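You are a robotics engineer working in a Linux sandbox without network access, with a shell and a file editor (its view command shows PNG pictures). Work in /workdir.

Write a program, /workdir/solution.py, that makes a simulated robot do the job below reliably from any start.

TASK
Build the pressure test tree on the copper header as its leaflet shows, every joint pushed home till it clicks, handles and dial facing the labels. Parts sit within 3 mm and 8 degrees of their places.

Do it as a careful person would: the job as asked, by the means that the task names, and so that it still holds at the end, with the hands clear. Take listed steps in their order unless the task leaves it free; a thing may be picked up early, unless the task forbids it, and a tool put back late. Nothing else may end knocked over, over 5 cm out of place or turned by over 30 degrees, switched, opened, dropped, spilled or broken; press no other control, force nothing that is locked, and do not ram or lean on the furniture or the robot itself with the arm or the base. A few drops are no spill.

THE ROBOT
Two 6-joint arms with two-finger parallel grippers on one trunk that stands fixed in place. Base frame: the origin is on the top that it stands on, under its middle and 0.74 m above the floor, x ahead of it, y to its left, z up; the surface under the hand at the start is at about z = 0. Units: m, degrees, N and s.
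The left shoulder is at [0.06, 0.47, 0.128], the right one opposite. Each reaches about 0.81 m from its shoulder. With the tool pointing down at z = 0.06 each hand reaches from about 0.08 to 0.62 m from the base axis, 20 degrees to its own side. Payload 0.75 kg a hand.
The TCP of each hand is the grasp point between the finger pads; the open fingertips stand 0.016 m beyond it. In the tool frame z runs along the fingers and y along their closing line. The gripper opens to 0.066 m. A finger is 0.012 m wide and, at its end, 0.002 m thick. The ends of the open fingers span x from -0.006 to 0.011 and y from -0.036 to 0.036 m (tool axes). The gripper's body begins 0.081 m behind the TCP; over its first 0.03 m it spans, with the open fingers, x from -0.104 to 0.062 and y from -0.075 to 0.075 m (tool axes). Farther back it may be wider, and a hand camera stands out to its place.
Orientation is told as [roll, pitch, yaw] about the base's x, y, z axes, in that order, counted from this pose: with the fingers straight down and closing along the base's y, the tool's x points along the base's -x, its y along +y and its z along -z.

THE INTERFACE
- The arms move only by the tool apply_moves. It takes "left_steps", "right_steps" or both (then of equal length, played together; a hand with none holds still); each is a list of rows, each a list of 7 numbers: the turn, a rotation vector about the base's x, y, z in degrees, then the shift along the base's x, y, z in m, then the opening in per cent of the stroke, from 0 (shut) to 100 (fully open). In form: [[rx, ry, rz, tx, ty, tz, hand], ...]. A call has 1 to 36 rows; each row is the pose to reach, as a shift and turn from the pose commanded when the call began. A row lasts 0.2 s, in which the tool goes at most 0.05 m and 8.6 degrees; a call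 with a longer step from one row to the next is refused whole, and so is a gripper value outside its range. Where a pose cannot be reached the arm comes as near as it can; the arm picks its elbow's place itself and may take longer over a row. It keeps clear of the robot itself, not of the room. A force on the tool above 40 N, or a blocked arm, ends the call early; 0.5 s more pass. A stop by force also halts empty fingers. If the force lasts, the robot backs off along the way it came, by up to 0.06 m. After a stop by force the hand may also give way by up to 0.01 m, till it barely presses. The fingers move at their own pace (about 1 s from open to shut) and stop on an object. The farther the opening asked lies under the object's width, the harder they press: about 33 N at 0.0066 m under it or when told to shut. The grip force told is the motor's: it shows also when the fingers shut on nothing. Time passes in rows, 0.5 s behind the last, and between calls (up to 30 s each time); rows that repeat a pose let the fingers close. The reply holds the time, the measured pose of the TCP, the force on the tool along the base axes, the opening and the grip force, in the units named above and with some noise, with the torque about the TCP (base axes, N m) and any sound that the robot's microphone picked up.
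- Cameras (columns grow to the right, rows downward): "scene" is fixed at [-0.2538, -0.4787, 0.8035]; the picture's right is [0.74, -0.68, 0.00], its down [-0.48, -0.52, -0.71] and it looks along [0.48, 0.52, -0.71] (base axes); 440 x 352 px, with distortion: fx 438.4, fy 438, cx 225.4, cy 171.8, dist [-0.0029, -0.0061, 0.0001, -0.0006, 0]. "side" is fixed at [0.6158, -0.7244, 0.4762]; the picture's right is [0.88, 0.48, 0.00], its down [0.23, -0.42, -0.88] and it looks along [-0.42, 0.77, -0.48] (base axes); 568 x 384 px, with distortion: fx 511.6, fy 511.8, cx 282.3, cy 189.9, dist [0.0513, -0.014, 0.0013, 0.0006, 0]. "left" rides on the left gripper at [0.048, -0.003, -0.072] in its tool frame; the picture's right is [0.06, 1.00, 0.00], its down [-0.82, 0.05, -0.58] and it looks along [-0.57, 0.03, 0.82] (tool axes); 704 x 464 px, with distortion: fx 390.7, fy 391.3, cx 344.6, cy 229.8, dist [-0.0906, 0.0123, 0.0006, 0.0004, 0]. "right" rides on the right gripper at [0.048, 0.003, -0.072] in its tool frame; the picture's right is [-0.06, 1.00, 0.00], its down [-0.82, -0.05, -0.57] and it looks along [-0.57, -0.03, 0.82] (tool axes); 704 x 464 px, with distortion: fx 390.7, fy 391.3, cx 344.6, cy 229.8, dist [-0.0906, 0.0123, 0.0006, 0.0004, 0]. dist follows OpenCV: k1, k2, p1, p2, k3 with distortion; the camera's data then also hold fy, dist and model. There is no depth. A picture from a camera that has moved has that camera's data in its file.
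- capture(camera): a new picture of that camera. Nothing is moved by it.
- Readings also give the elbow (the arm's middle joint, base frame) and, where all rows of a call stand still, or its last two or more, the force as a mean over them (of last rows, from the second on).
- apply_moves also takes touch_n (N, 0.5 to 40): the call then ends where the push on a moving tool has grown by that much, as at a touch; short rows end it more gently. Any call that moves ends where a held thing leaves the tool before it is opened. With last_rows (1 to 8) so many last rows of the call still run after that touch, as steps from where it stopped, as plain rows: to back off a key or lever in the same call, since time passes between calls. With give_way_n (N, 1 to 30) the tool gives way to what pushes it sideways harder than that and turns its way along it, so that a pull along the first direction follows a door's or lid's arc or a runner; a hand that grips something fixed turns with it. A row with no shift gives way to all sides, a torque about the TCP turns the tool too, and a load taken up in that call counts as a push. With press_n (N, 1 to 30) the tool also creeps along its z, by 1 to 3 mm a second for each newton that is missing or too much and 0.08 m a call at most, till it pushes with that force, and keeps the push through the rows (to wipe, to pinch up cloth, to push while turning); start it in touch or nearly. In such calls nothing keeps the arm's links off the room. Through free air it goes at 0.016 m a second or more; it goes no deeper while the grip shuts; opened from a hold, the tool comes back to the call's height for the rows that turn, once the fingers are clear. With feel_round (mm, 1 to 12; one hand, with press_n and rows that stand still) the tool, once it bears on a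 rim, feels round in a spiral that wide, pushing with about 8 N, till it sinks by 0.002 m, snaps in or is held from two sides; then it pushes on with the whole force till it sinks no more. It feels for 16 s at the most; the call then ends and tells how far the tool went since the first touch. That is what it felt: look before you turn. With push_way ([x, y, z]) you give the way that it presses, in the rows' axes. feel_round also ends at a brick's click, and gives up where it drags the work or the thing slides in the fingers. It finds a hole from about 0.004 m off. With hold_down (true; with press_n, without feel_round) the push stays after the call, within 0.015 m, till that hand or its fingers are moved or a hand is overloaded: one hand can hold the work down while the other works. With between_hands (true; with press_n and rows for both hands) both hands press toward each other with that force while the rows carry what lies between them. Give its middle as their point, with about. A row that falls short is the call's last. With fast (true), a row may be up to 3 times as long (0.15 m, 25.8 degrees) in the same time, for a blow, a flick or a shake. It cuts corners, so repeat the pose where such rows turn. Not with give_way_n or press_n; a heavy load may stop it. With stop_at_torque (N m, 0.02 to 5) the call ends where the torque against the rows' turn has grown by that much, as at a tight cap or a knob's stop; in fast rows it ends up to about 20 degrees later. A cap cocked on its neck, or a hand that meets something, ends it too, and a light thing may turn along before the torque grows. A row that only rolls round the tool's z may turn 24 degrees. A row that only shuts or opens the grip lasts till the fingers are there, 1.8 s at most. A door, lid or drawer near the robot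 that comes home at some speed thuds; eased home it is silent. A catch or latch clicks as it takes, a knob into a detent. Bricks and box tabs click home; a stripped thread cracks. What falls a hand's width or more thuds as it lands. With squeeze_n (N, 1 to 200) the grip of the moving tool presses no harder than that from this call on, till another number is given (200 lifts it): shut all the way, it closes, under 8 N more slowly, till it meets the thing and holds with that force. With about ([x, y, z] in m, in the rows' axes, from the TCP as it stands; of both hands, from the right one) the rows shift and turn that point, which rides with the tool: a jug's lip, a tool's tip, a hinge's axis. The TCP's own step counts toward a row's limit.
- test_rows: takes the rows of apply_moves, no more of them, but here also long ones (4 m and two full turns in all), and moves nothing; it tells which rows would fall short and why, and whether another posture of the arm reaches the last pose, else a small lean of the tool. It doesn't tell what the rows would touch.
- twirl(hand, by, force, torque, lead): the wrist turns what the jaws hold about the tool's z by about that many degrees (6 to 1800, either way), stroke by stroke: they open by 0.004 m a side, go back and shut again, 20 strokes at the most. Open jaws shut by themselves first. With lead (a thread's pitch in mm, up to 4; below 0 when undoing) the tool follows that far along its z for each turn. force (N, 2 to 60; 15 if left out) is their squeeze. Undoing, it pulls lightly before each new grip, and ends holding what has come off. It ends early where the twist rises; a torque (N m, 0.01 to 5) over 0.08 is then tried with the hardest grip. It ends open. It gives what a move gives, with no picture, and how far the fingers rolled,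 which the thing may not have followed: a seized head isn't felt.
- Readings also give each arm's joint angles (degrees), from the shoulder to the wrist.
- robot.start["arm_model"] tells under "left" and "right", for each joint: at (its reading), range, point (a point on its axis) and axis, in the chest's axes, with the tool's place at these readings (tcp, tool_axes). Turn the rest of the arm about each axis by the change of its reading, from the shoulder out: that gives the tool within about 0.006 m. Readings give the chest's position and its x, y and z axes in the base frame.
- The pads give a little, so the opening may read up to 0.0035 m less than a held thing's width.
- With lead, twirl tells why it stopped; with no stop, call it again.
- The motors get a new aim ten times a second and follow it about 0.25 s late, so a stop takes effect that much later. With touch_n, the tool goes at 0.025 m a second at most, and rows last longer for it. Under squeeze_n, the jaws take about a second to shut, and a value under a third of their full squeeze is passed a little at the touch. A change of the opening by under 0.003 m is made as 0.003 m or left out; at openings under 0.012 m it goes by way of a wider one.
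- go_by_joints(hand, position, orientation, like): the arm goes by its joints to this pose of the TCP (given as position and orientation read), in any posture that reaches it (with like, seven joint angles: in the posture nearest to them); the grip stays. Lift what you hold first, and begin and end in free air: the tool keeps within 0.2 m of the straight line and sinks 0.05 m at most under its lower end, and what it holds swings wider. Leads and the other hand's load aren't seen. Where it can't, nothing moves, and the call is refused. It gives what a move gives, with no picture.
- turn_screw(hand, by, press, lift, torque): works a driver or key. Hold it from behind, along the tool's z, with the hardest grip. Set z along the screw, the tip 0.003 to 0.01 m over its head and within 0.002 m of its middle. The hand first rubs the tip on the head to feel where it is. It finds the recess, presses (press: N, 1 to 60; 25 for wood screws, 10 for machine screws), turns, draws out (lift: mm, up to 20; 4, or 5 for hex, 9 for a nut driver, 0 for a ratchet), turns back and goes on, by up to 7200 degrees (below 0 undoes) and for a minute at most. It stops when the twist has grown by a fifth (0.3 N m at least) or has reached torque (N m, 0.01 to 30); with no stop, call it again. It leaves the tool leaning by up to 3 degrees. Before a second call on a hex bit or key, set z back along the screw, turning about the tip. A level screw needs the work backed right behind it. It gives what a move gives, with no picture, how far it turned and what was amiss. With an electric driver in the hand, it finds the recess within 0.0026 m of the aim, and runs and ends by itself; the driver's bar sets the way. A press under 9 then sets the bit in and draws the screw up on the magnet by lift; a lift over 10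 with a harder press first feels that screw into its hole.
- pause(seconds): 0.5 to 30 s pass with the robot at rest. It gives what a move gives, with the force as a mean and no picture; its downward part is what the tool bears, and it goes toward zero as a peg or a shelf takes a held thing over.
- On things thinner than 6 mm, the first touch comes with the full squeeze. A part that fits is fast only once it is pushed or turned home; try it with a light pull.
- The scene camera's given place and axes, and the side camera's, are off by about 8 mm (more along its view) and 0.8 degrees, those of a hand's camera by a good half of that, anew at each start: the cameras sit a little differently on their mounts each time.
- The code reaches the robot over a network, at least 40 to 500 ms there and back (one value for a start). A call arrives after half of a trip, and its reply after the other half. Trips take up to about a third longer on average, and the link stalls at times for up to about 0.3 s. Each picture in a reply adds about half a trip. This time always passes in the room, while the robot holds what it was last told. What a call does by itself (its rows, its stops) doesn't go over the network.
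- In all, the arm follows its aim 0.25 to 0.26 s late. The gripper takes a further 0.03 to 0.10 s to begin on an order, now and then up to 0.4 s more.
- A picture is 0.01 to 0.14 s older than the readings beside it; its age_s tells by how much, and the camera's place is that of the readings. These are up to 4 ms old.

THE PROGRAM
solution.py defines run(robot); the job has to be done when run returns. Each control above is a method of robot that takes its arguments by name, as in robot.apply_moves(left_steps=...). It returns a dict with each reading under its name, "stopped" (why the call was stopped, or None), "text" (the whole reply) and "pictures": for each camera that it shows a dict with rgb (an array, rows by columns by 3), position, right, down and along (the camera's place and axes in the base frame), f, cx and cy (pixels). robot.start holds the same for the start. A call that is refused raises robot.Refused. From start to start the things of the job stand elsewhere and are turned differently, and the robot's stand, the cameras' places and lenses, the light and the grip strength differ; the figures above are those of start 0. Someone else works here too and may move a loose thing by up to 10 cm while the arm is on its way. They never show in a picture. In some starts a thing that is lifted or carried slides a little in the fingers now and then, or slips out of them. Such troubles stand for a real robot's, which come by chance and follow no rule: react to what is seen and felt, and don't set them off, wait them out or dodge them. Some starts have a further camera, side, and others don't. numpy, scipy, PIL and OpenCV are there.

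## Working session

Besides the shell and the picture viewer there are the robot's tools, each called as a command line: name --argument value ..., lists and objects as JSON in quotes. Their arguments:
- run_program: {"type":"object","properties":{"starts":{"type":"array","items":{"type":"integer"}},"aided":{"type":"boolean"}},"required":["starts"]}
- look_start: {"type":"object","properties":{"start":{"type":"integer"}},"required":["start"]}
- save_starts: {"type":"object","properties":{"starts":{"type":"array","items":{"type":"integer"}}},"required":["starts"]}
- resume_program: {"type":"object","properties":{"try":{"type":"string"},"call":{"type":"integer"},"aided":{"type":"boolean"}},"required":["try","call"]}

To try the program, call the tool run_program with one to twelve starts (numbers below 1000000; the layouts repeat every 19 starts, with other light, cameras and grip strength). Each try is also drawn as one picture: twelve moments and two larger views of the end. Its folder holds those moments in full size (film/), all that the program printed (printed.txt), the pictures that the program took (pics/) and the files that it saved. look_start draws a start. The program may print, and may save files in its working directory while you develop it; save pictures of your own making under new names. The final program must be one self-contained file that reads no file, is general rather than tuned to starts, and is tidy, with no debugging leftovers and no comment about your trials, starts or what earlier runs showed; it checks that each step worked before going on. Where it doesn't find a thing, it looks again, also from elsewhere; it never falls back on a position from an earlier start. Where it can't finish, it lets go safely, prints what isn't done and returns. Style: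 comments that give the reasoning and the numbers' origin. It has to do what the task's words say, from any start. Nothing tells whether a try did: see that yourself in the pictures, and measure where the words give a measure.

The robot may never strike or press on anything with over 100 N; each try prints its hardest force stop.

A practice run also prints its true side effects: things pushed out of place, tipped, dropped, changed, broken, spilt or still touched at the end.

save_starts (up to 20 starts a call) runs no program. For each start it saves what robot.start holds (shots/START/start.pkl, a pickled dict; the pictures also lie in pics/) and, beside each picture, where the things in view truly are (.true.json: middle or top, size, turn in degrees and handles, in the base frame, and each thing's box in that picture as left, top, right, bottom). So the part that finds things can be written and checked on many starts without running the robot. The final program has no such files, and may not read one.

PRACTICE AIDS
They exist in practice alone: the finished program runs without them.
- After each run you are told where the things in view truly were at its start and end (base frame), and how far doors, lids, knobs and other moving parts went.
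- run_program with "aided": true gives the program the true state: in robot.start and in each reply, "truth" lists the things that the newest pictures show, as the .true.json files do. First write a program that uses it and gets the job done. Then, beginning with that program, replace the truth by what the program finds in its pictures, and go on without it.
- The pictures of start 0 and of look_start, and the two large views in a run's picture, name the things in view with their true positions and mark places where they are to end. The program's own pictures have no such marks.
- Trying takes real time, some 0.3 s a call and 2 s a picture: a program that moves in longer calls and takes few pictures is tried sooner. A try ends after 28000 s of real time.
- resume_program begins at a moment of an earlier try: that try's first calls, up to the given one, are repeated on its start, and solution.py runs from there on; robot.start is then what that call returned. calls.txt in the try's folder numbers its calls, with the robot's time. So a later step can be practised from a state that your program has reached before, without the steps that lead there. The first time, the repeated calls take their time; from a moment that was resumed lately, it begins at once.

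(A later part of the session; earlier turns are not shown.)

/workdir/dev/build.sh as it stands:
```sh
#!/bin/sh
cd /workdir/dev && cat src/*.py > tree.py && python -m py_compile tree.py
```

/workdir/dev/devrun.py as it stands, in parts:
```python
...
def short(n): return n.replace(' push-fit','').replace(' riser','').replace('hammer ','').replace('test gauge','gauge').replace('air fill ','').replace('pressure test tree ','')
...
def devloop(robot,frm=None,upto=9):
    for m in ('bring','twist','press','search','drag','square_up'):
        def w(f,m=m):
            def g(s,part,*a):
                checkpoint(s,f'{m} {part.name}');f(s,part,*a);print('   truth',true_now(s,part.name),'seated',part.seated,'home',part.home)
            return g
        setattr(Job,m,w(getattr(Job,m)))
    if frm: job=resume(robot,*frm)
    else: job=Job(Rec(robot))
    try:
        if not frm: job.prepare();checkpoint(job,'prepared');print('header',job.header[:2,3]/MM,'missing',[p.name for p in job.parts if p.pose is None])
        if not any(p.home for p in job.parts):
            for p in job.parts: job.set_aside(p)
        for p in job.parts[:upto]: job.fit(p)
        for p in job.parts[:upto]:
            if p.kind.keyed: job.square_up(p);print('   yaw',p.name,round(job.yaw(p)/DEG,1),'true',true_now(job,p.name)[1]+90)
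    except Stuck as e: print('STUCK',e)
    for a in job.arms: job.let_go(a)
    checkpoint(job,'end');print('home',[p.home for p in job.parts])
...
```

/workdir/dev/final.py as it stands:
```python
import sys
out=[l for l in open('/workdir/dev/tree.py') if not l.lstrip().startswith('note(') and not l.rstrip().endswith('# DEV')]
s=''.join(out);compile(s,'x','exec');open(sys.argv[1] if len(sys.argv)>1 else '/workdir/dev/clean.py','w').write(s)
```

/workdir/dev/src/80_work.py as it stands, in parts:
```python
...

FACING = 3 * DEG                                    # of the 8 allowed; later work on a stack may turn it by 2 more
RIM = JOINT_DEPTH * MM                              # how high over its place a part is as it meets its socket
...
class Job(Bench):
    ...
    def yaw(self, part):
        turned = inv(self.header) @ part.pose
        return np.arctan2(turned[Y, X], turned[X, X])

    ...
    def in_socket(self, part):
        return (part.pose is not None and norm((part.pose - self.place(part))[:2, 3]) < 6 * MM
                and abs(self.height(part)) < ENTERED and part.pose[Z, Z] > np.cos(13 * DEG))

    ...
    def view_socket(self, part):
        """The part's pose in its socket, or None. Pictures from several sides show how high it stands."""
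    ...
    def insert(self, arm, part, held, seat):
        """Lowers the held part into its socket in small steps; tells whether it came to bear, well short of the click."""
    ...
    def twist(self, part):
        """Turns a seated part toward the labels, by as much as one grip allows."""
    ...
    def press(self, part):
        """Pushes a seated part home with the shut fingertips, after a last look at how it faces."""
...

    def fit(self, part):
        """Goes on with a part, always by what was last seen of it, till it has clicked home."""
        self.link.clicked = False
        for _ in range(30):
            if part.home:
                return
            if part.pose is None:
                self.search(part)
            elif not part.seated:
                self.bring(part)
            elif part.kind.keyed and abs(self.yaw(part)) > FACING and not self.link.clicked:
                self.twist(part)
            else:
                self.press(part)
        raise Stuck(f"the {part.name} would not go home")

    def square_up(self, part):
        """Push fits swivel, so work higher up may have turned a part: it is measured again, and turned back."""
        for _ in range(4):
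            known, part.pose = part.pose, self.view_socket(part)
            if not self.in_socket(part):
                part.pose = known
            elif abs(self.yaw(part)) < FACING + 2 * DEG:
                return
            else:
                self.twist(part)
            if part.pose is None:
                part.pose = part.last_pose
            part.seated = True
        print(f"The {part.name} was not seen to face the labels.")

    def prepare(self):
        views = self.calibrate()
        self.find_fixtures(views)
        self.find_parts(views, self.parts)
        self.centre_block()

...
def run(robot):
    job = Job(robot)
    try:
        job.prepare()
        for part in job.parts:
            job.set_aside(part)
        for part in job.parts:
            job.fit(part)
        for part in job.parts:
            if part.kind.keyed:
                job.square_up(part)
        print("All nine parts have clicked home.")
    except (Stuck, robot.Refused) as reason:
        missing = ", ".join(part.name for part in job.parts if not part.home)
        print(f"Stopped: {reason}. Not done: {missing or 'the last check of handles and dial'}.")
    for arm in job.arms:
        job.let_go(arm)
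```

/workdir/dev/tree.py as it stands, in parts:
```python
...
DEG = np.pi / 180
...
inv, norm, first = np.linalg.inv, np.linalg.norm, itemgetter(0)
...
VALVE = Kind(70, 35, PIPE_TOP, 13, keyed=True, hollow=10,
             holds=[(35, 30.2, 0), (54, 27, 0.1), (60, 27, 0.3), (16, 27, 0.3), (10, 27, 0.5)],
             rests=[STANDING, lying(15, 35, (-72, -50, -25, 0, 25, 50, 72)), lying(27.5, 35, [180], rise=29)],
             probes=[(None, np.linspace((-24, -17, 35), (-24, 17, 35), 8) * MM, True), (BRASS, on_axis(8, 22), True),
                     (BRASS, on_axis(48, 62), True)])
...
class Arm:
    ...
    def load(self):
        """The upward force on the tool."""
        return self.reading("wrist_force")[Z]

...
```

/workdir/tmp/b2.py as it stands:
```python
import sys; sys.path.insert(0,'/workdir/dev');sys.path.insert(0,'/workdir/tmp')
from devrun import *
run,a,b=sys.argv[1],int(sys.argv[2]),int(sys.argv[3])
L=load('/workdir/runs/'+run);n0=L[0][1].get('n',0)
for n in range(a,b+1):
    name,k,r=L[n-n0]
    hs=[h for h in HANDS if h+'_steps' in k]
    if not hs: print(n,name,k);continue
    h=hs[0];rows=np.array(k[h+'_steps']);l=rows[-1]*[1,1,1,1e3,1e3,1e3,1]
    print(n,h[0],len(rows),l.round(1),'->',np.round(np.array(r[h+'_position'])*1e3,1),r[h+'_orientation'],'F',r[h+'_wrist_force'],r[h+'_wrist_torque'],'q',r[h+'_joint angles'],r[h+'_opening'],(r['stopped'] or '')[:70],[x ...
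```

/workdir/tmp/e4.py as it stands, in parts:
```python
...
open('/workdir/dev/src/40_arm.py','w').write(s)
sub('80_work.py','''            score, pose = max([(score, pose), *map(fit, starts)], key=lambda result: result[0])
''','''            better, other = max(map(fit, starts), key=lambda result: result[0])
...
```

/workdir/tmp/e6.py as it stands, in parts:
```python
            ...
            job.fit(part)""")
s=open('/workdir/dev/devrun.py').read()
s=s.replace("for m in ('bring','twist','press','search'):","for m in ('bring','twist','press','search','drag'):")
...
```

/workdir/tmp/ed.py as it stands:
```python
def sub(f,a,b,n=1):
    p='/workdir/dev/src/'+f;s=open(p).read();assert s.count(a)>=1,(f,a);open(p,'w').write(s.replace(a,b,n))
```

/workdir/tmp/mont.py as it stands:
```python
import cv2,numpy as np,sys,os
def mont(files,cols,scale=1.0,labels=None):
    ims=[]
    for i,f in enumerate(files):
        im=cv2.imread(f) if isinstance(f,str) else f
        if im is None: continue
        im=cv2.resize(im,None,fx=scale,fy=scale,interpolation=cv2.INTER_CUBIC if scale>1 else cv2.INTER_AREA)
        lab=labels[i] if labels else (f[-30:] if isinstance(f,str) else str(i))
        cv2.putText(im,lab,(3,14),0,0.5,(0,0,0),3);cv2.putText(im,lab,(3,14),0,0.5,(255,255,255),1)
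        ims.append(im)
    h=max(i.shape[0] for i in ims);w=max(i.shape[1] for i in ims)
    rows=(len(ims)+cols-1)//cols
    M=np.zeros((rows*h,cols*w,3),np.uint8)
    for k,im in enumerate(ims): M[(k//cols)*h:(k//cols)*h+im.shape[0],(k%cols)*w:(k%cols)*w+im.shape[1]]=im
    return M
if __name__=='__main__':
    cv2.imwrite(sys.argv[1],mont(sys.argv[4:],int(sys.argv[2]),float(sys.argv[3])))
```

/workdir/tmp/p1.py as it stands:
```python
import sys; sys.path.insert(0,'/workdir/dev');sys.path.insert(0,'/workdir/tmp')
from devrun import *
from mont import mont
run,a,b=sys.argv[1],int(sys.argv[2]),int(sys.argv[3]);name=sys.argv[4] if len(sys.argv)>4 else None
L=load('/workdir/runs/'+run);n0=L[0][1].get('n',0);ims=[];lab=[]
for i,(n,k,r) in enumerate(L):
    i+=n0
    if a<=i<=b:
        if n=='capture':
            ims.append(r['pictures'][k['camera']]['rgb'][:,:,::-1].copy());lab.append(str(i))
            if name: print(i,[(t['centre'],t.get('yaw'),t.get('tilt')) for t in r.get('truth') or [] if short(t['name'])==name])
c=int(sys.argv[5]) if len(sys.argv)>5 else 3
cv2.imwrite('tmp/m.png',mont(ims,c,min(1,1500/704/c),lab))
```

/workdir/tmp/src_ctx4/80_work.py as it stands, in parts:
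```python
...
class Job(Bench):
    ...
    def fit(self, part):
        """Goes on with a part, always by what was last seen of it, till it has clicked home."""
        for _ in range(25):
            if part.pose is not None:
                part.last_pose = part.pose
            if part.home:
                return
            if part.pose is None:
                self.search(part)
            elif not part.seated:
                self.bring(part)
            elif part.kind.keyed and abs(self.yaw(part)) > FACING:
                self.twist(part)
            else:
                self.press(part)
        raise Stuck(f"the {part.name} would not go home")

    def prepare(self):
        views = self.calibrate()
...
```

```bash
cd /workdir; export OMP_NUM_THREADS=1 OPENBLAS_NUM_THREADS=1; python - <<'EOF'
import sys; sys.path.insert(0,'tmp')
from ed import sub
W='80_work.py'
sub(W,'''            elif part.kind.keyed and abs(self.yaw(part)) > FACING and not self.link.clicked:
                self.twist(part)
            else:
                self.press(part)''','''            elif part.kind.keyed and abs(self.yaw(part)) > FACING:
                self.twist(part)
            else:
                for valve in self.parts:
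                    if valve.kind is VALVE and valve.home and valve.stack == part.stack:
                        self.square_up(valve)
                self.press(part)''')
s=open('dev/src/'+W).read()
a=s.index('    def square_up');b=s.index('    def prepare')
s=s[:a]+s[b:]
s=s.replace('''    def fit(self, part):''','''    def square_up(self, valve):
        """Push fits swivel, so setting a part into a valve may have turned it: it is measured again and turned back.

        This comes before that part is pushed home, after which the two would only turn together.
        """
        for _ in range(4):
            known, valve.pose = valve.pose, self.view_socket(valve)
            if not self.in_socket(valve):
                valve.pose = known
            elif abs(self.yaw(valve)) < FACING + 1.5 * DEG:
                return
            else:
                self.twist(valve)
            valve.pose, valve.seated = valve.last_pose if valve.pose is None else valve.pose, True
        print(f"The {valve.name} could not be seen to face the labels.")

    def fit(self, part):''')
s=s.replace('''        for part in job.parts:
            if part.kind.keyed:
                job.square_up(part)
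''','')
s=s.replace('''        missing = ", ".join(part.name for part in job.parts if not part.home)
        print(f"Stopped: {reason}. Not done: {missing or 'the last check of handles and dial'}.")''','''        print(f"Stopped: {reason}. Not done: {', '.join(part.name for part in job.parts if not part.home)}.")''')
s=s.replace('''of the 8 allowed; later work on a stack may turn it by 2 more''','''of the 8 allowed; the push may turn a part by 2 more''')
open('dev/src/'+W,'w').write(s)
s=open('dev/devrun.py').read()
s=s.replace("if p.kind.keyed: job.square_up(p);print(","if p.kind.keyed: print(")
open('dev/devrun.py','w').write(s)
EOF
sh dev/build.sh; cat > tmp/j1.py <<'EOF'
import sys; sys.path.insert(0,'/workdir/dev')
from devrun import *
import glob,re
for d in sorted(glob.glob(sys.argv[1])):
    L=load(d);log=open(d+'/log.txt').read();marks=[(int(m.group(2)),m.group(1)) for m in re.finditer(r'== (.*): call (\d+)',log)]
    last={}
    for i,(n,k,r) in enumerate(L):
        for t in r.get('truth') or []:
            nm=short(t['name']);c=np.array(t['centre'])
            if nm in last and norm(c-last[nm][1])>.0025:
                j=last[nm][0];ops={m for cc,m in marks if j<=cc<i}|set([m for cc,m in marks if cc<j][-1:])
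                held=any(nm in m for m in ops)
                if not held or (c[2]<.04 and last[nm][1][2]<.04 and norm(c-last[nm][1])>.012): print(d[-11:],nm,j,i,last[nm][1],c,sorted(ops)[:3])
            last[nm]=(i,c)
EOF
python tmp/j1.py 'runs/030_start*' | cut -c1-190
```

```text
030_start10 red valve 316 317 [0.39 0.32 0.02] [0.39 0.32 0.04] ['bring red valve']
030_start10 blue valve 372 373 [0.38 0.15 0.02] [0.38 0.16 0.04] ['bring blue valve']
030_start10 white valve 461 462 [0.12 0.2  0.02] [0.12 0.2  0.04] ['bring white valve']
030_start10 arrestor 540 541 [0.19 0.04 0.01] [0.19 0.04 0.03] ['bring arrestor']
030_start11 blue valve 287 288 [0.2  0.31 0.02] [0.2  0.31 0.02] ['bring red valve']
030_start11 blue valve 288 289 [0.2  0.31 0.02] [0.2  0.31 0.03] ['bring red valve']
030_start11 blue valve 289 290 [0.2  0.31 0.03] [0.18 0.31 0.02] ['bring red valve']
030_start11 blue valve 290 291 [0.18 0.31 0.02] [0.18 0.32 0.02] ['bring red valve']
030_start11 red valve 304 305 [0.27 0.31 0.02] [0.26 0.31 0.04] ['bring red valve']
030_start11 red valve 363 364 [0.1  0.23 0.02] [0.1  0.23 0.03] ['bring red valve']
030_start11 blue valve 431 432 [0.18 0.32 0.02] [0.18 0.32 0.04] ['bring blue valve']
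030_start11 white valve 620 621 [ 0.12 -0.14  0.02] [ 0.12 -0.14  0.03] ['bring white valve']
030_start11 nipple 836 837 [ 0.32 -0.28  0.01] [ 0.31 -0.28  0.03] ['bring nipple']
030_start12 red valve 310 311 [0.34 0.31 0.02] [0.34 0.31 0.03] ['bring red valve']
030_start12 arrestor 659 660 [0.36 0.35 0.01] [0.35 0.35 0.03] ['bring arrestor']
030_start12 gauge 715 716 [ 0.18 -0.32  0.01] [ 0.18 -0.32  0.03] ['bring gauge']
030_start13 red valve 324 325 [0.32 0.4  0.02] [0.34 0.4  0.02] ['bring red valve']
030_start13 red valve 349 350 [0.33 0.4  0.02] [0.33 0.4  0.04] ['bring red valve']
030_start13 blue valve 404 405 [0.41 0.3  0.02] [0.41 0.3  0.03] ['bring blue valve']
030_start13 blue valve 464 465 [0.27 0.39 0.02] [0.26 0.39 0.04] ['bring blue valve']
030_start13 white valve 537 538 [0.14 0.28 0.02] [0.14 0.28 0.04] ['bring white valve']
030_start13 arrestor 603 604 [ 0.15 -0.21  0.01] [ 0.15 -0.21  0.03] ['bring arrestor']
030_start13 gauge 665 666 [ 0.3  -0.22  0.01] [ 0.3  -0.23  0.03] ['bring gauge']
030_start13 nipple 744 745 [0.13 0.12 0.01] [0.13 0.13 0.03] ['bring nipple']
030_start14 red valve 327 328 [ 0.17 -0.08  0.02] [ 0.18 -0.09  0.02] ['bring red valve']
030_start14 white valve 535 536 [ 0.14 -0.07  0.02] [ 0.14 -0.08  0.03] ['bring white valve']
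030_start14 arrestor 609 610 [ 0.14 -0.24  0.01] [ 0.14 -0.25  0.03] ['bring arrestor']
030_start14 gauge 705 706 [ 0.42 -0.34  0.01] [ 0.41 -0.34  0.02] ['bring gauge']
030_start15 red valve 290 291 [0.21 0.26 0.02] [0.2  0.26 0.04] ['bring red valve']
030_start15 blue valve 347 348 [ 0.21 -0.1   0.02] [ 0.21 -0.11  0.03] ['bring blue valve']
030_start16 red valve 307 308 [0.42 0.12 0.02] [0.42 0.12 0.04] ['bring red valve']
030_start16 red valve 343 344 [0.27 0.28 0.02] [0.27 0.3  0.02] ['bring red valve']
030_start16 red valve 369 370 [0.27 0.3  0.02] [0.26 0.3  0.04] ['bring red valve']
030_start16 arrestor 731 732 [ 0.17 -0.37  0.01] [ 0.16 -0.37  0.03] ['bring arrestor']
030_start16 gauge 792 793 [ 0.15 -0.24  0.01] [ 0.15 -0.25  0.03] ['bring gauge']
030_start16 nipple 869 870 [ 0.32 -0.39  0.01] [ 0.32 -0.39  0.03] ['bring nipple']
030_start17 red valve 463 464 [0.31 0.4  0.02] [0.3  0.4  0.03] ['bring red valve']
030_start17 blue valve 517 518 [0.45 0.07 0.02] [0.44 0.07 0.03] ['bring blue valve']
030_start17 blue valve 579 580 [0.16 0.04 0.02] [0.16 0.05 0.03] ['bring blue valve']
030_start17 arrestor 759 760 [ 0.13 -0.17  0.01] [ 0.13 -0.17  0.03] ['bring arrestor']
030_start17 arrestor 763 764 [ 0.13 -0.15  0.01] [ 0.12 -0.15  0.01] ['bring arrestor']
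030_start17 arrestor 787 788 [ 0.12 -0.15  0.01] [ 0.12 -0.16  0.03] ['bring arrestor']
030_start17 nipple 938 939 [0.16 0.15 0.01] [0.16 0.15 0.03] ['bring nipple']
/030_start2 nipple 119 120 [0.42 0.09 0.01] [0.42 0.09 0.02] ['prepared']
/030_start2 nipple 120 121 [0.42 0.09 0.02] [0.42 0.09 0.05] ['prepared']
/030_start2 nipple 122 123 [0.42 0.09 0.05] [0.41 0.15 0.07] ['prepared']
/030_start2 nipple 123 124 [0.41 0.15 0.07] [0.42 0.15 0.06] ['prepared']
/030_start2 nipple 124 125 [0.42 0.15 0.06] [0.41 0.15 0.03] ['prepared']
/030_start2 nipple 125 126 [0.41 0.15 0.03] [0.41 0.15 0.02] ['prepared']
/030_start2 nipple 126 127 [0.41 0.15 0.02] [0.41 0.15 0.02] ['prepared']
/030_start2 nipple 127 128 [0.41 0.15 0.02] [0.41 0.15 0.01] ['prepared']
/030_start2 red valve 345 346 [0.4  0.44 0.02] [0.39 0.44 0.03] ['bring red valve']
/030_start2 blue valve 472 473 [0.08 0.21 0.02] [0.08 0.21 0.04] ['bring blue valve']
/030_start2 white valve 475 476 [0.11 0.28 0.02] [0.09 0.27 0.02] ['bring blue valve']
/030_start2 blue valve 499 500 [0.18 0.22 0.02] [0.18 0.22 0.03] ['bring blue valve']
/030_start2 white valve 584 585 [0.09 0.27 0.02] [0.09 0.28 0.04] ['bring white valve']
/030_start2 arrestor 660 661 [ 0.4  -0.13  0.02] [ 0.41 -0.1   0.01] ['bring arrestor']
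/030_start2 arrestor 693 694 [ 0.35 -0.15  0.03] [ 0.34 -0.15  0.02] ['bring arrestor']
/030_start2 gauge 792 793 [0.17 0.14 0.01] [0.17 0.15 0.02] ['bring gauge']
030_start25 nipple 102 103 [ 0.22 -0.01  0.01] [ 0.21 -0.01  0.02] ['prepared']
030_start25 nipple 103 104 [ 0.21 -0.01  0.02] [ 0.22 -0.01  0.05] ['prepared']
030_start25 nipple 105 106 [ 0.22 -0.01  0.05] [ 0.13 -0.08  0.07] ['prepared']
030_start25 nipple 106 107 [ 0.13 -0.08  0.07] [ 0.13 -0.08  0.05] ['prepared']
030_start25 nipple 108 109 [ 0.13 -0.08  0.05] [ 0.13 -0.08  0.03] ['prepared']
030_start25 nipple 109 110 [ 0.13 -0.08  0.03] [ 0.13 -0.08  0.02] ['prepared']
030_start25 nipple 110 111 [ 0.13 -0.08  0.02] [ 0.13 -0.08  0.02] ['prepared']
030_start25 nipple 111 112 [ 0.13 -0.08  0.02] [ 0.13 -0.08  0.01] ['prepared']
030_start25 red valve 335 336 [0.17 0.1  0.02] [0.17 0.1  0.04] ['bring red valve']
030_start25 white valve 530 531 [0.4  0.25 0.02] [0.4  0.25 0.04] ['bring white valve']
030_start25 arrestor 587 588 [ 0.34 -0.27  0.01] [ 0.34 -0.27  0.03] ['bring arrestor']
030_start25 gauge 646 647 [ 0.25 -0.28  0.01] [ 0.25 -0.29  0.03] ['bring gauge']
030_start25 nipple 729 730 [ 0.13 -0.08  0.01] [ 0.13 -0.08  0.03] ['bring nipple']
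/030_start5 nipple 95 96 [ 0.21 -0.06  0.01] [ 0.21 -0.06  0.02] ['prepared']
/030_start5 nipple 96 97 [ 0.21 -0.06  0.02] [ 0.22 -0.06  0.06] ['prepared']
/030_start5 nipple 98 99 [ 0.22 -0.06  0.06] [ 0.15 -0.01  0.07] ['prepared']
/030_start5 nipple 99 100 [ 0.15 -0.01  0.07] [ 0.14 -0.02  0.05] ['prepared']
/030_start5 nipple 100 101 [ 0.14 -0.02  0.05] [ 0.15 -0.02  0.04] ['prepared']
/030_start5 nipple 101 102 [ 0.15 -0.02  0.04] [ 0.15 -0.02  0.03] ['prepared']
/030_start5 nipple 102 103 [ 0.15 -0.02  0.03] [ 0.15 -0.02  0.02] ['prepared']
/030_start5 nipple 103 104 [ 0.15 -0.02  0.02] [ 0.15 -0.02  0.01] ['prepared']
/030_start5 nipple 104 105 [ 0.15 -0.02  0.01] [ 0.15 -0.02  0.01] ['prepared']
/030_start5 red valve 336 337 [0.41 0.3  0.02] [0.4  0.3  0.03] ['bring red valve']
/030_start5 white valve 531 532 [0.14 0.09 0.02] [0.14 0.1  0.03] ['bring white valve']
/030_start5 arrestor 627 628 [ 0.17 -0.3   0.01] [ 0.17 -0.31  0.03] ['bring arrestor']
/030_start5 gauge 679 680 [ 0.33 -0.33  0.01] [ 0.35 -0.35  0.01] ['bring gauge']
/030_start5 gauge 680 681 [ 0.35 -0.35  0.01] [ 0.37 -0.37  0.01] ['bring gauge']
/030_start5 gauge 681 682 [ 0.37 -0.37  0.01] [ 0.38 -0.39  0.01] ['bring gauge']
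/030_start5 gauge 705 706 [ 0.38 -0.39  0.01] [ 0.37 -0.39  0.03] ['bring gauge']
/030_start9 red valve 420 421 [0.17 0.1  0.02] [0.19 0.11 0.02] ['bring red valve']
/030_start9 red valve 450 451 [0.18 0.11 0.02] [0.18 0.11 0.03] ['bring red valve']
/030_start9 blue valve 536 537 [0.2  0.2  0.02] [0.2  0.2  0.03] ['bring blue valve']
/030_start9 white valve 594 595 [0.42 0.27 0.02] [0.42 0.28 0.03] ['bring white valve']
/030_start9 white valve 603 604 [0.1  0.05 0.03] [0.11 0.06 0.02] ['bring white valve']
/030_start9 white valve 692 693 [0.12 0.11 0.02] [0.12 0.11 0.03] ['bring white valve']
/030_start9 gauge 840 841 [ 0.13 -0.18  0.01] [ 0.12 -0.19  0.03] ['bring gauge']
```

```bash
cd /workdir; export OMP_NUM_THREADS=1 OPENBLAS_NUM_THREADS=1; grep -A8 "== bring red valve" runs/030_start11/log.txt | head -24 | cut -c1-160; python tmp/b2.py 030_start11 283 292 | cut -c1-250; grep -B5 -A2 touched runs/030_start16/log.txt | cut -c1-160;  python tmp/p1.py 030_start11 275 300 "blue valve" 2
```

```text
== bring red valve: call 278 t=501 cpu=59
pick red valve left 2.25 [-3.9 -4.5 58.7] 75.00 [42.8 -15.3 151.5 -6.8 29.1 -150.3]
  sight blue valve [-1.2 0.5 0.5 -0.2 -0.5 -0.1] 0.75 236 0.68
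  sight red valve [-0.5 -0.9 -0.8 0.5 -0.4 -0.2] 0.90 169 0.87
  sight blue valve [-0.2 0.2 -0.1 -0.3 0.2 0.1] 0.82 172 0.74
  sight red valve [0.0 0.1 0.3 0.0 0.2 -0.1] 0.88 156 0.85
  touched [6.1 0.2 19.0] [-1.4 -1.1 1.0 5.3 -2.6 8.2]
   truth ([0.269, 0.306, 0.019], -113.0, 90) seated False home False
== bring red valve: call 291 t=528 cpu=61
pick red valve left 2.59 [-4.9 -5.7 52.9] 75.00 [42.2 -14.7 151.1 -7.3 28.0 29.0]
  sight red valve [-0.6 -0.1 -0.5 3.5 -1.5 0.0] 0.85 272 0.81
  sight red valve [-0.0 0.2 -0.2 -0.3 -0.3 -0.1] 0.85 240 0.79
  at grasp [-0.2 -0.3 0.2 -0.2 -0.4 0.1] [0.3 -0.6 1.8]
  grip 25.70 27.00
  in hand [1.5 0.4 -0.2 -1.2 -0.0 0.5] 0.48
  in hand [-2.1 -0.1 -0.5 0.2 1.4 -0.5] 0.62
  insert [0.1 -0.6 23.7] 0.00 20.8/0 18.9/2 14.3/0 10.6/1 8.5/1 6.0/1 3.1/2 [-0.2 -0.6 0.1 0.8 -0.2 3.1] [3.3 -4.7 2.2]
--
== bring red valve: call 351 t=629 cpu=70
pick red valve left 0.32 [-1.7 5.7 58.7] 75.00 [88.3 5.9 126.9 -5.6 58.2 -27.3]
  sight red valve [-0.1 -0.3 -0.0 -0.4 -0.1 0.2] 0.98 106 0.95
  sight red valve [0.0 0.1 -0.0 -0.1 0.0 0.2] 1.00 105 0.96
  at grasp [0.0 0.0 -0.1 -0.5 0.7 0.3] [0.2 0.2 0.2]
  grip 26.40 27.00
283 l 4 [ -0.4  -1.   -0.    4.6  -1.2 -17.9  63.6] -> [229.7 320.3  68. ] [3.6, 14.9, 161.3] F [-0.3, -0.5, 0.8] [0.0, 0.07, -0.03] q [44.1, -25.9, 0.0, 148.9, -4.6, 42.0, -152.2] 0.042  [] 
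284 l 4 [  0.2   0.1   0.1   4.4  -1.  -16.2  63.6] -> [234.1 319.   51.7] [3.6, 14.6, 161.3] F [-0.1, -0.3, 1.3] [0.03, 0.03, 0.0] q [43.3, -22.1, 0.0, 149.9, -4.6, 37.5, -152.6] 0.042  [] 
285 capture {'camera': 'left'}
286 l 3 [  0.2  -0.2   0.2   2.9  -0.5 -10.6  63.6] -> [237.3 318.7  40.9] [3.6, 14.7, 161.4] F [-0.2, 0.3, 1.6] [0.02, 0.07, 0.04] q [42.7, -19.7, 0.0, 150.7, -4.7, 34.2, -152.9] 0.042  [] 
287 l 3 [ 0.2 -0.2  0.2  2.  -0.5 -7.5 63.6] -> [241.3 317.2  35. ] [3.4, 15.1, 161.6] F [1.4, 0.9, 7.9] [-0.11, 0.16, -0.01] q [42.7, -17.8, 0.0, 150.8, -5.8, 31.9, -151.7] 0.042  [] 
288 l 3 [ 0.2  0.1  0.1 -0.   0.4 -6.3 63.6] -> [245.7 315.4  32.5] [3.5, 16.1, 162.6] F [3.1, 0.5, 12.5] [-0.16, 0.16, 0.06] q [42.7, -16.8, 0.0, 150.8, -7.2, 30.1, -149.4] 0.0418  [] 
289 l 3 [ 0.7  1.  -0.8 -4.2  2.4 -6.9 63.6] -> [247.7 315.2  31.1] [4.1, 16.4, 163.0] F [6.1, 0.2, 19.0] [-0.25, 0.26, 0.06] q [42.0, -16.5, 0.0, 151.0, -6.4, 29.0, -150.4] 0.0415  [] 
290 l 4 [  1.2   1.3  -1.3 -11.6   3.3  12.2  63.6] -> [228.6 321.1  34.3] [2.5, 13.0, 160.3] F [4.4, -2.5, 5.9] [-0.2, -0.03, 0.04] q [44.1, -19.0, 0.0, 151.4, -5.4, 34.7, -151.8] 0.042  [] 
291 l 6 [-1.6 -1.1  0.5 -3.3 -0.1 47.8 63.6] -> [217.4 327.7  73.3] [2.3, 12.4, 159.9] F [0.4, -0.6, -1.4] [-0.06, -0.05, -0.04] q [45.1, -28.1, 0.0, 148.6, -4.3, 47.3, -152.8] 0.042  [] 
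292 l 1 [  0.   0.   0.   0.   0.   0. 100.] -> [216.9 326.6  74. ] [2.6, 12.3, 159.9] F [-0.4, -0.4, -1.6] [-0.04, -0.07, 0.0] q [45.0, -28.1, 0.0, 148.5, -3.8, 47.3, -153.2] 0.066  [] 
   truth ([0.293, -0.135, 0.132], -89.0, 0) seated True home True
== bring arrestor: call 706 t=1161 cpu=124
pick arrestor right 2.07 [-10.6 -2.9 49.0] 90.00 [52.7 -14.0 150.2 -6.2 55.3 72.2]
  sight arrestor [0.4 1.1 -1.6 -1.7 -1.5 -1.6] 0.98 165 0.94
  sight arrestor [-0.3 -0.7 0.4 1.2 0.3 -0.1] 0.99 194 0.94
  touched [-0.6 -0.3 1.3] [0.2 0.1 0.1 0.3 3.9 12.9]
   truth ([0.167, -0.366, 0.013], 74.0, 91) seated False home False
== bring arrestor: call 718 t=1177 cpu=125
281 [([0.197, 0.31, 0.017], -94.0, 90)]
285 [([0.197, 0.31, 0.017], -94.0, 90)]
294 [([0.178, 0.315, 0.017], -87.0, 90)]
298 [([0.178, 0.315, 0.017], -87.0, 90)]
```

View /workdir/tmp/m.png

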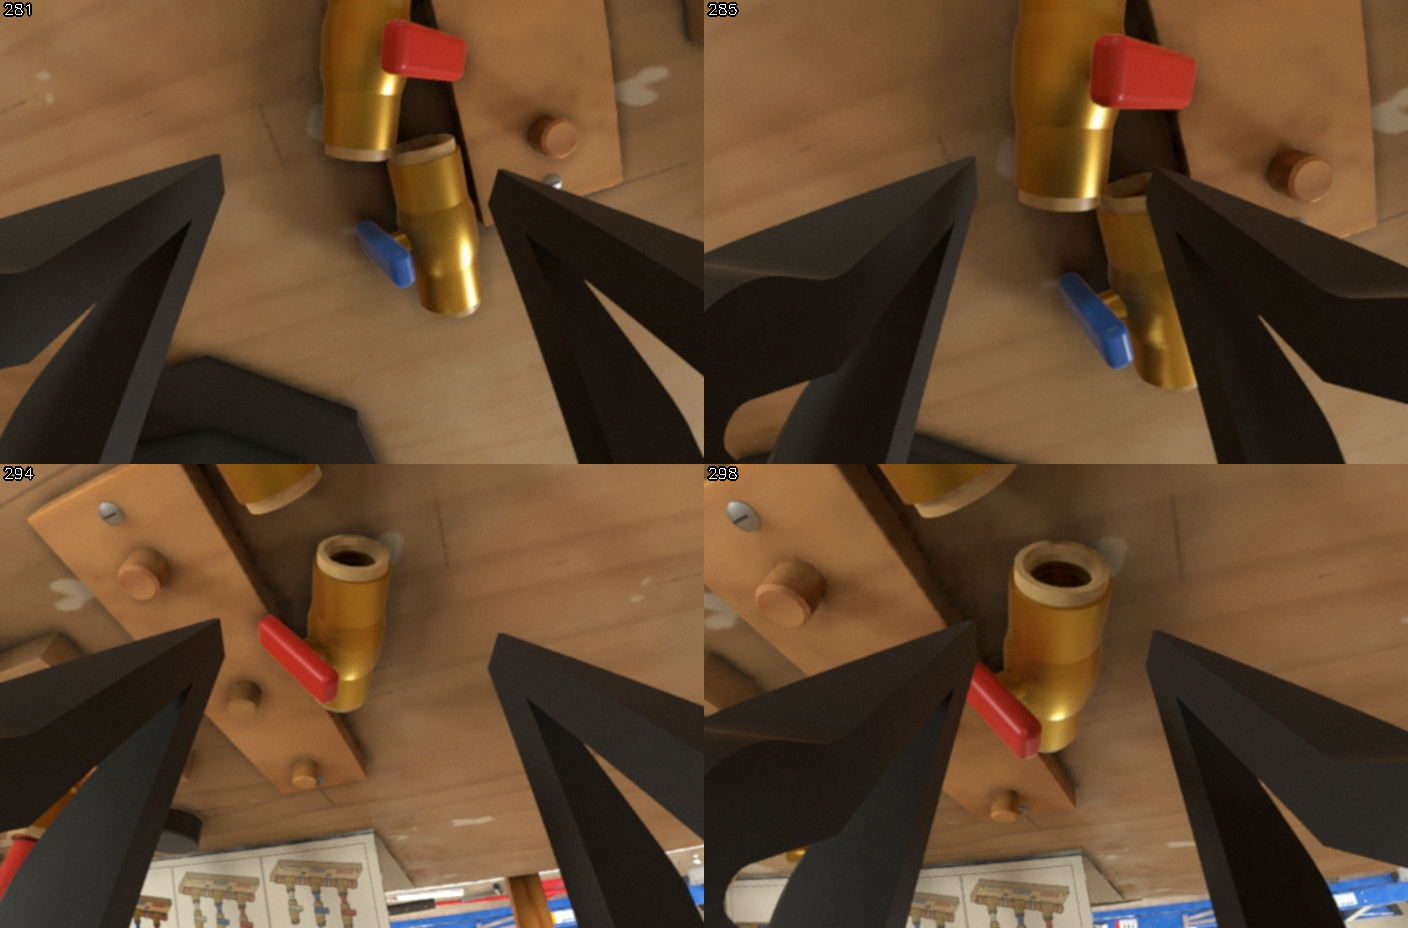

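```bash
cd /workdir; export OMP_NUM_THREADS=1 OPENBLAS_NUM_THREADS=1; python tmp/b2.py 030_start16 714 717 | cut -c1-330; sh dev/build.sh; python dev/final.py; wc dev/clean.py; python -m pyflakes dev/clean.py 2>&1 | head; for f in dev/src/*.py; do awk -v f=$f 'length>120 && $1 !~ /^note\(/ && $0 !~ /# DEV$/ {print f": "NR": "$0}' $f; done
```

```text
714 r 3 [ -0.3   0.2   0.   -0.6  -2.8 -10.7  62.3] -> [ 167.5 -353.9   39.1] [-12.5, -0.3, -15.5] F [-1.0, -0.5, 1.4] [-0.04, 0.09, -0.04] q [53.2, -16.4, 0.0, 147.9, -5.5, 60.2, 71.9] 0.0409  [] 
715 r 3 [ 0.  -0.2  0.1  0.1 -2.  -8.  62.3] -> [ 167.3 -354.6   33.5] [-12.2, -0.4, -15.3] F [0.1, 0.8, 2.3] [-0.04, 0.07, -0.05] q [53.2, -15.8, 0.0, 148.7, -5.6, 58.4, 71.9] 0.0409  [] 
716 r 3 [-0.2 -0.  -0.  -0.1 -2.3 -7.3 62.3] -> [ 167.3 -354.7   33.4] [-12.2, -0.4, -15.3] F [-0.6, -0.3, 1.3] [-0.08, 0.02, 0.0] q [53.2, -15.8, 0.0, 148.7, -5.6, 58.4, 71.9] 0.0409  ['right hand out of reach, approached as far as the arm can: row 1 (row 1: the arm would meet the robo'] 
717 r 3 [-0.2 -0.1 -0.1  1.3  1.5  7.7 62.3] -> [ 166.4 -357.5   36.1] [-13.1, -0.1, -15.4] F [-0.7, 0.4, -2.6] [0.08, -0.01, 0.05] q [52.9, -16.0, 0.0, 148.4, -5.6, 59.9, 71.7] 0.0409  [] 
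  2095  14333 111898 dev/clean.py
python3.13: No module named pyflakes
dev/src/20_shapes.py: 174:     TRUNK.lathe([(105, 0, BLACK), (105, 12, BLACK), (0, 12)], at=at).lathe([(62, 12, BLACK), (62, 85, BLACK), (0, 85)], at=at)
dev/src/20_shapes.py: 181:     return Shape().lathe([(6, 0, colour), (7.95, 0, colour), (7.95, 21.2, BORE), (7.95, 22.8, colour), (7.95, 72, colour),
dev/src/25_parts.py: 56:                 probes=[(BLACK, on_axis(55, 77), True), (COPPER, on_axis(4, 46), True), (COPPER, on_axis(85, 94), True)])
dev/src/25_parts.py: 88:         return near & (abs(a[..., :3, Z] @ b[:3, Z]) > 0.85) & ((a[..., :3, X] @ b[:3, X] > 0.7) | (not self.kind.keyed))
dev/src/30_vision.py: 233:             pose = nudge(pose, np.linalg.solve(known + weight, slopes.T @ (counts * misses) - weight @ gap(guess, pose)))
dev/src/40_arm.py: 121:         """Runs along closely spaced joint values, in rows of at most pace (m) and 6 degrees; tells whether it arrived."""
dev/src/40_arm.py: 196: BODY = np.concatenate([box_points((-22, 22), (-75, 75), (-104, -68), 23), box_points((-38, 30), (-22, 22), (-135, -84), 35),
dev/src/40_arm.py: 197:                        box_points((-106, -58), (-21, 21), (-137, -92), 27), box_points((40, 62), (-11, 11), (-94, -72), 23),
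dev/src/40_arm.py: 229:     balls = [wrist + 0.04 * tool[:, :3, Z], *(wrist + share * (elbow - wrist) for share in (0, 0.15, 0.3, 0.5, 0.75, 1))]
dev/src/40_arm.py: 230:     groups = [(carry(tool, finger_points(opening)), 0, TIPS_FIXED, TIPS_BENCH), (carry(tool, BODY), 0, BODY_THINGS, BODY_BENCH),
dev/src/40_arm.py: 242:             near = np.flatnonzero(((low < bounds.max(0) + margin + 0.035) & (high > bounds.min(0) - margin - 0.035)).all(1))
dev/src/40_arm.py: 266:         path = np.concatenate([np.linspace(a, b, 2 + int(abs(b - a).max() / (1.5 * DEG))) for a, b in zip(stops, stops[1:])])
dev/src/40_arm.py: 281:         stops = ways[k] if k < len(ways) else best[1] + random.normal(0, 12 * DEG, (3, 6)) * (random.random((3, 6)) < 0.25)
dev/src/50_calibrate.py: 71:             beliefs += [offsets / (2.5 * DEG), gap(inv(arm.seen_mount), inv(arm.mount)) / np.repeat([0.25 * DEG, 0.5 * MM], 3)]
dev/src/60_search.py: 90:             found += [(scores[i], shift(*(seeds[seed[i]] - key[yaw[i]])) @ turned[yaw[i]]) for i in np.argsort(-scores)[:300]]
dev/src/60_search.py: 133:         apart = [min(norm(direction(view) - direction(other)) for other in chosen) - 2 * norm(point - view.camera[:3, 3])
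dev/src/60_search.py: 177:         pose, _, found, _ = fit_outline([view], part.shape, guess, trust(guess, 9 * DEG, 6 * MM, part.kind.middle), others)
dev/src/60_search.py: 181:         pose, _, found, _ = fit_outline(several, part.shape, pose, trust(pose, 9 * DEG, 6 * MM, part.kind.middle), others)
dev/src/65_plan.py: 21:         heading, lean, flip, depth, spare = grid(headings[0] if headings else down + around(15), np.multiply(leans, DEG),
dev/src/65_plan.py: 26:         dislike = (dislike + 0.6 * ((13 * MM - depth) / (8 * MM)) ** 2 + 0.9 * (spare < 10 * MM) + 0.3 * np.cos(lean) ** 2
dev/src/65_plan.py: 108:     costs = costs + shun(part, pose @ tools) + np.where(pointing_down > (-0.1 if abs(pose[Z, Z]) > 0.7 else 0.4), 0, np.inf)
dev/src/65_plan.py: 179:     costs = (lean / (25 * DEG)) ** 2 + 0.1 * abs(arm.joints_for(tools)[:, 5]) + shun(part, tools) + joint_strain(arm, ways)
dev/src/70_job.py: 8: # The bench ends at stud walls. The left one can be as near as the left arm's foot allows, and is 0.63 m from the header.
dev/src/80_work.py: 6: # The right end of a valve meets its pipe's seal 13 mm over its place and clicks from 6 mm; the other end just slides on.
dev/src/80_work.py: 126:                 if part.pose is not None and part.kind is VALVE and last is not None and part.pose[:3, Z] @ last[:3, Z] < 0:
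dev/src/80_work.py: 205:         """The best pick that leads straight to the socket, and the best of any: when it is the part's turn, or early."""
dev/src/80_work.py: 209:         picks = [plan_pick(arm, part, pose, self.place(part), self.obstacles(arm, part, *built) + stacks) for arm in self.arms]
dev/src/80_work.py: 222:         return min(((*plan_touch(arm, part, point, stroke, self.obstacles(arm, part)), arm) for arm in self.arms), key=first)
dev/src/80_work.py: 228:         spots[:, Z] -= [part.shape.cast(carry(inv(part.pose), [spot])[0], -part.pose[Z:Z + 1, :3])[0][0] for spot in spots]
dev/src/80_work.py: 310:         """Lowers the held part into its socket in small steps; tells whether it came to bear, well short of the click."""
dev/src/80_work.py: 338:         for pose in rest_choices(arm, part, held, opening, self.obstacles(arm, part), self.random)[:40] if arm.holding else ():
```

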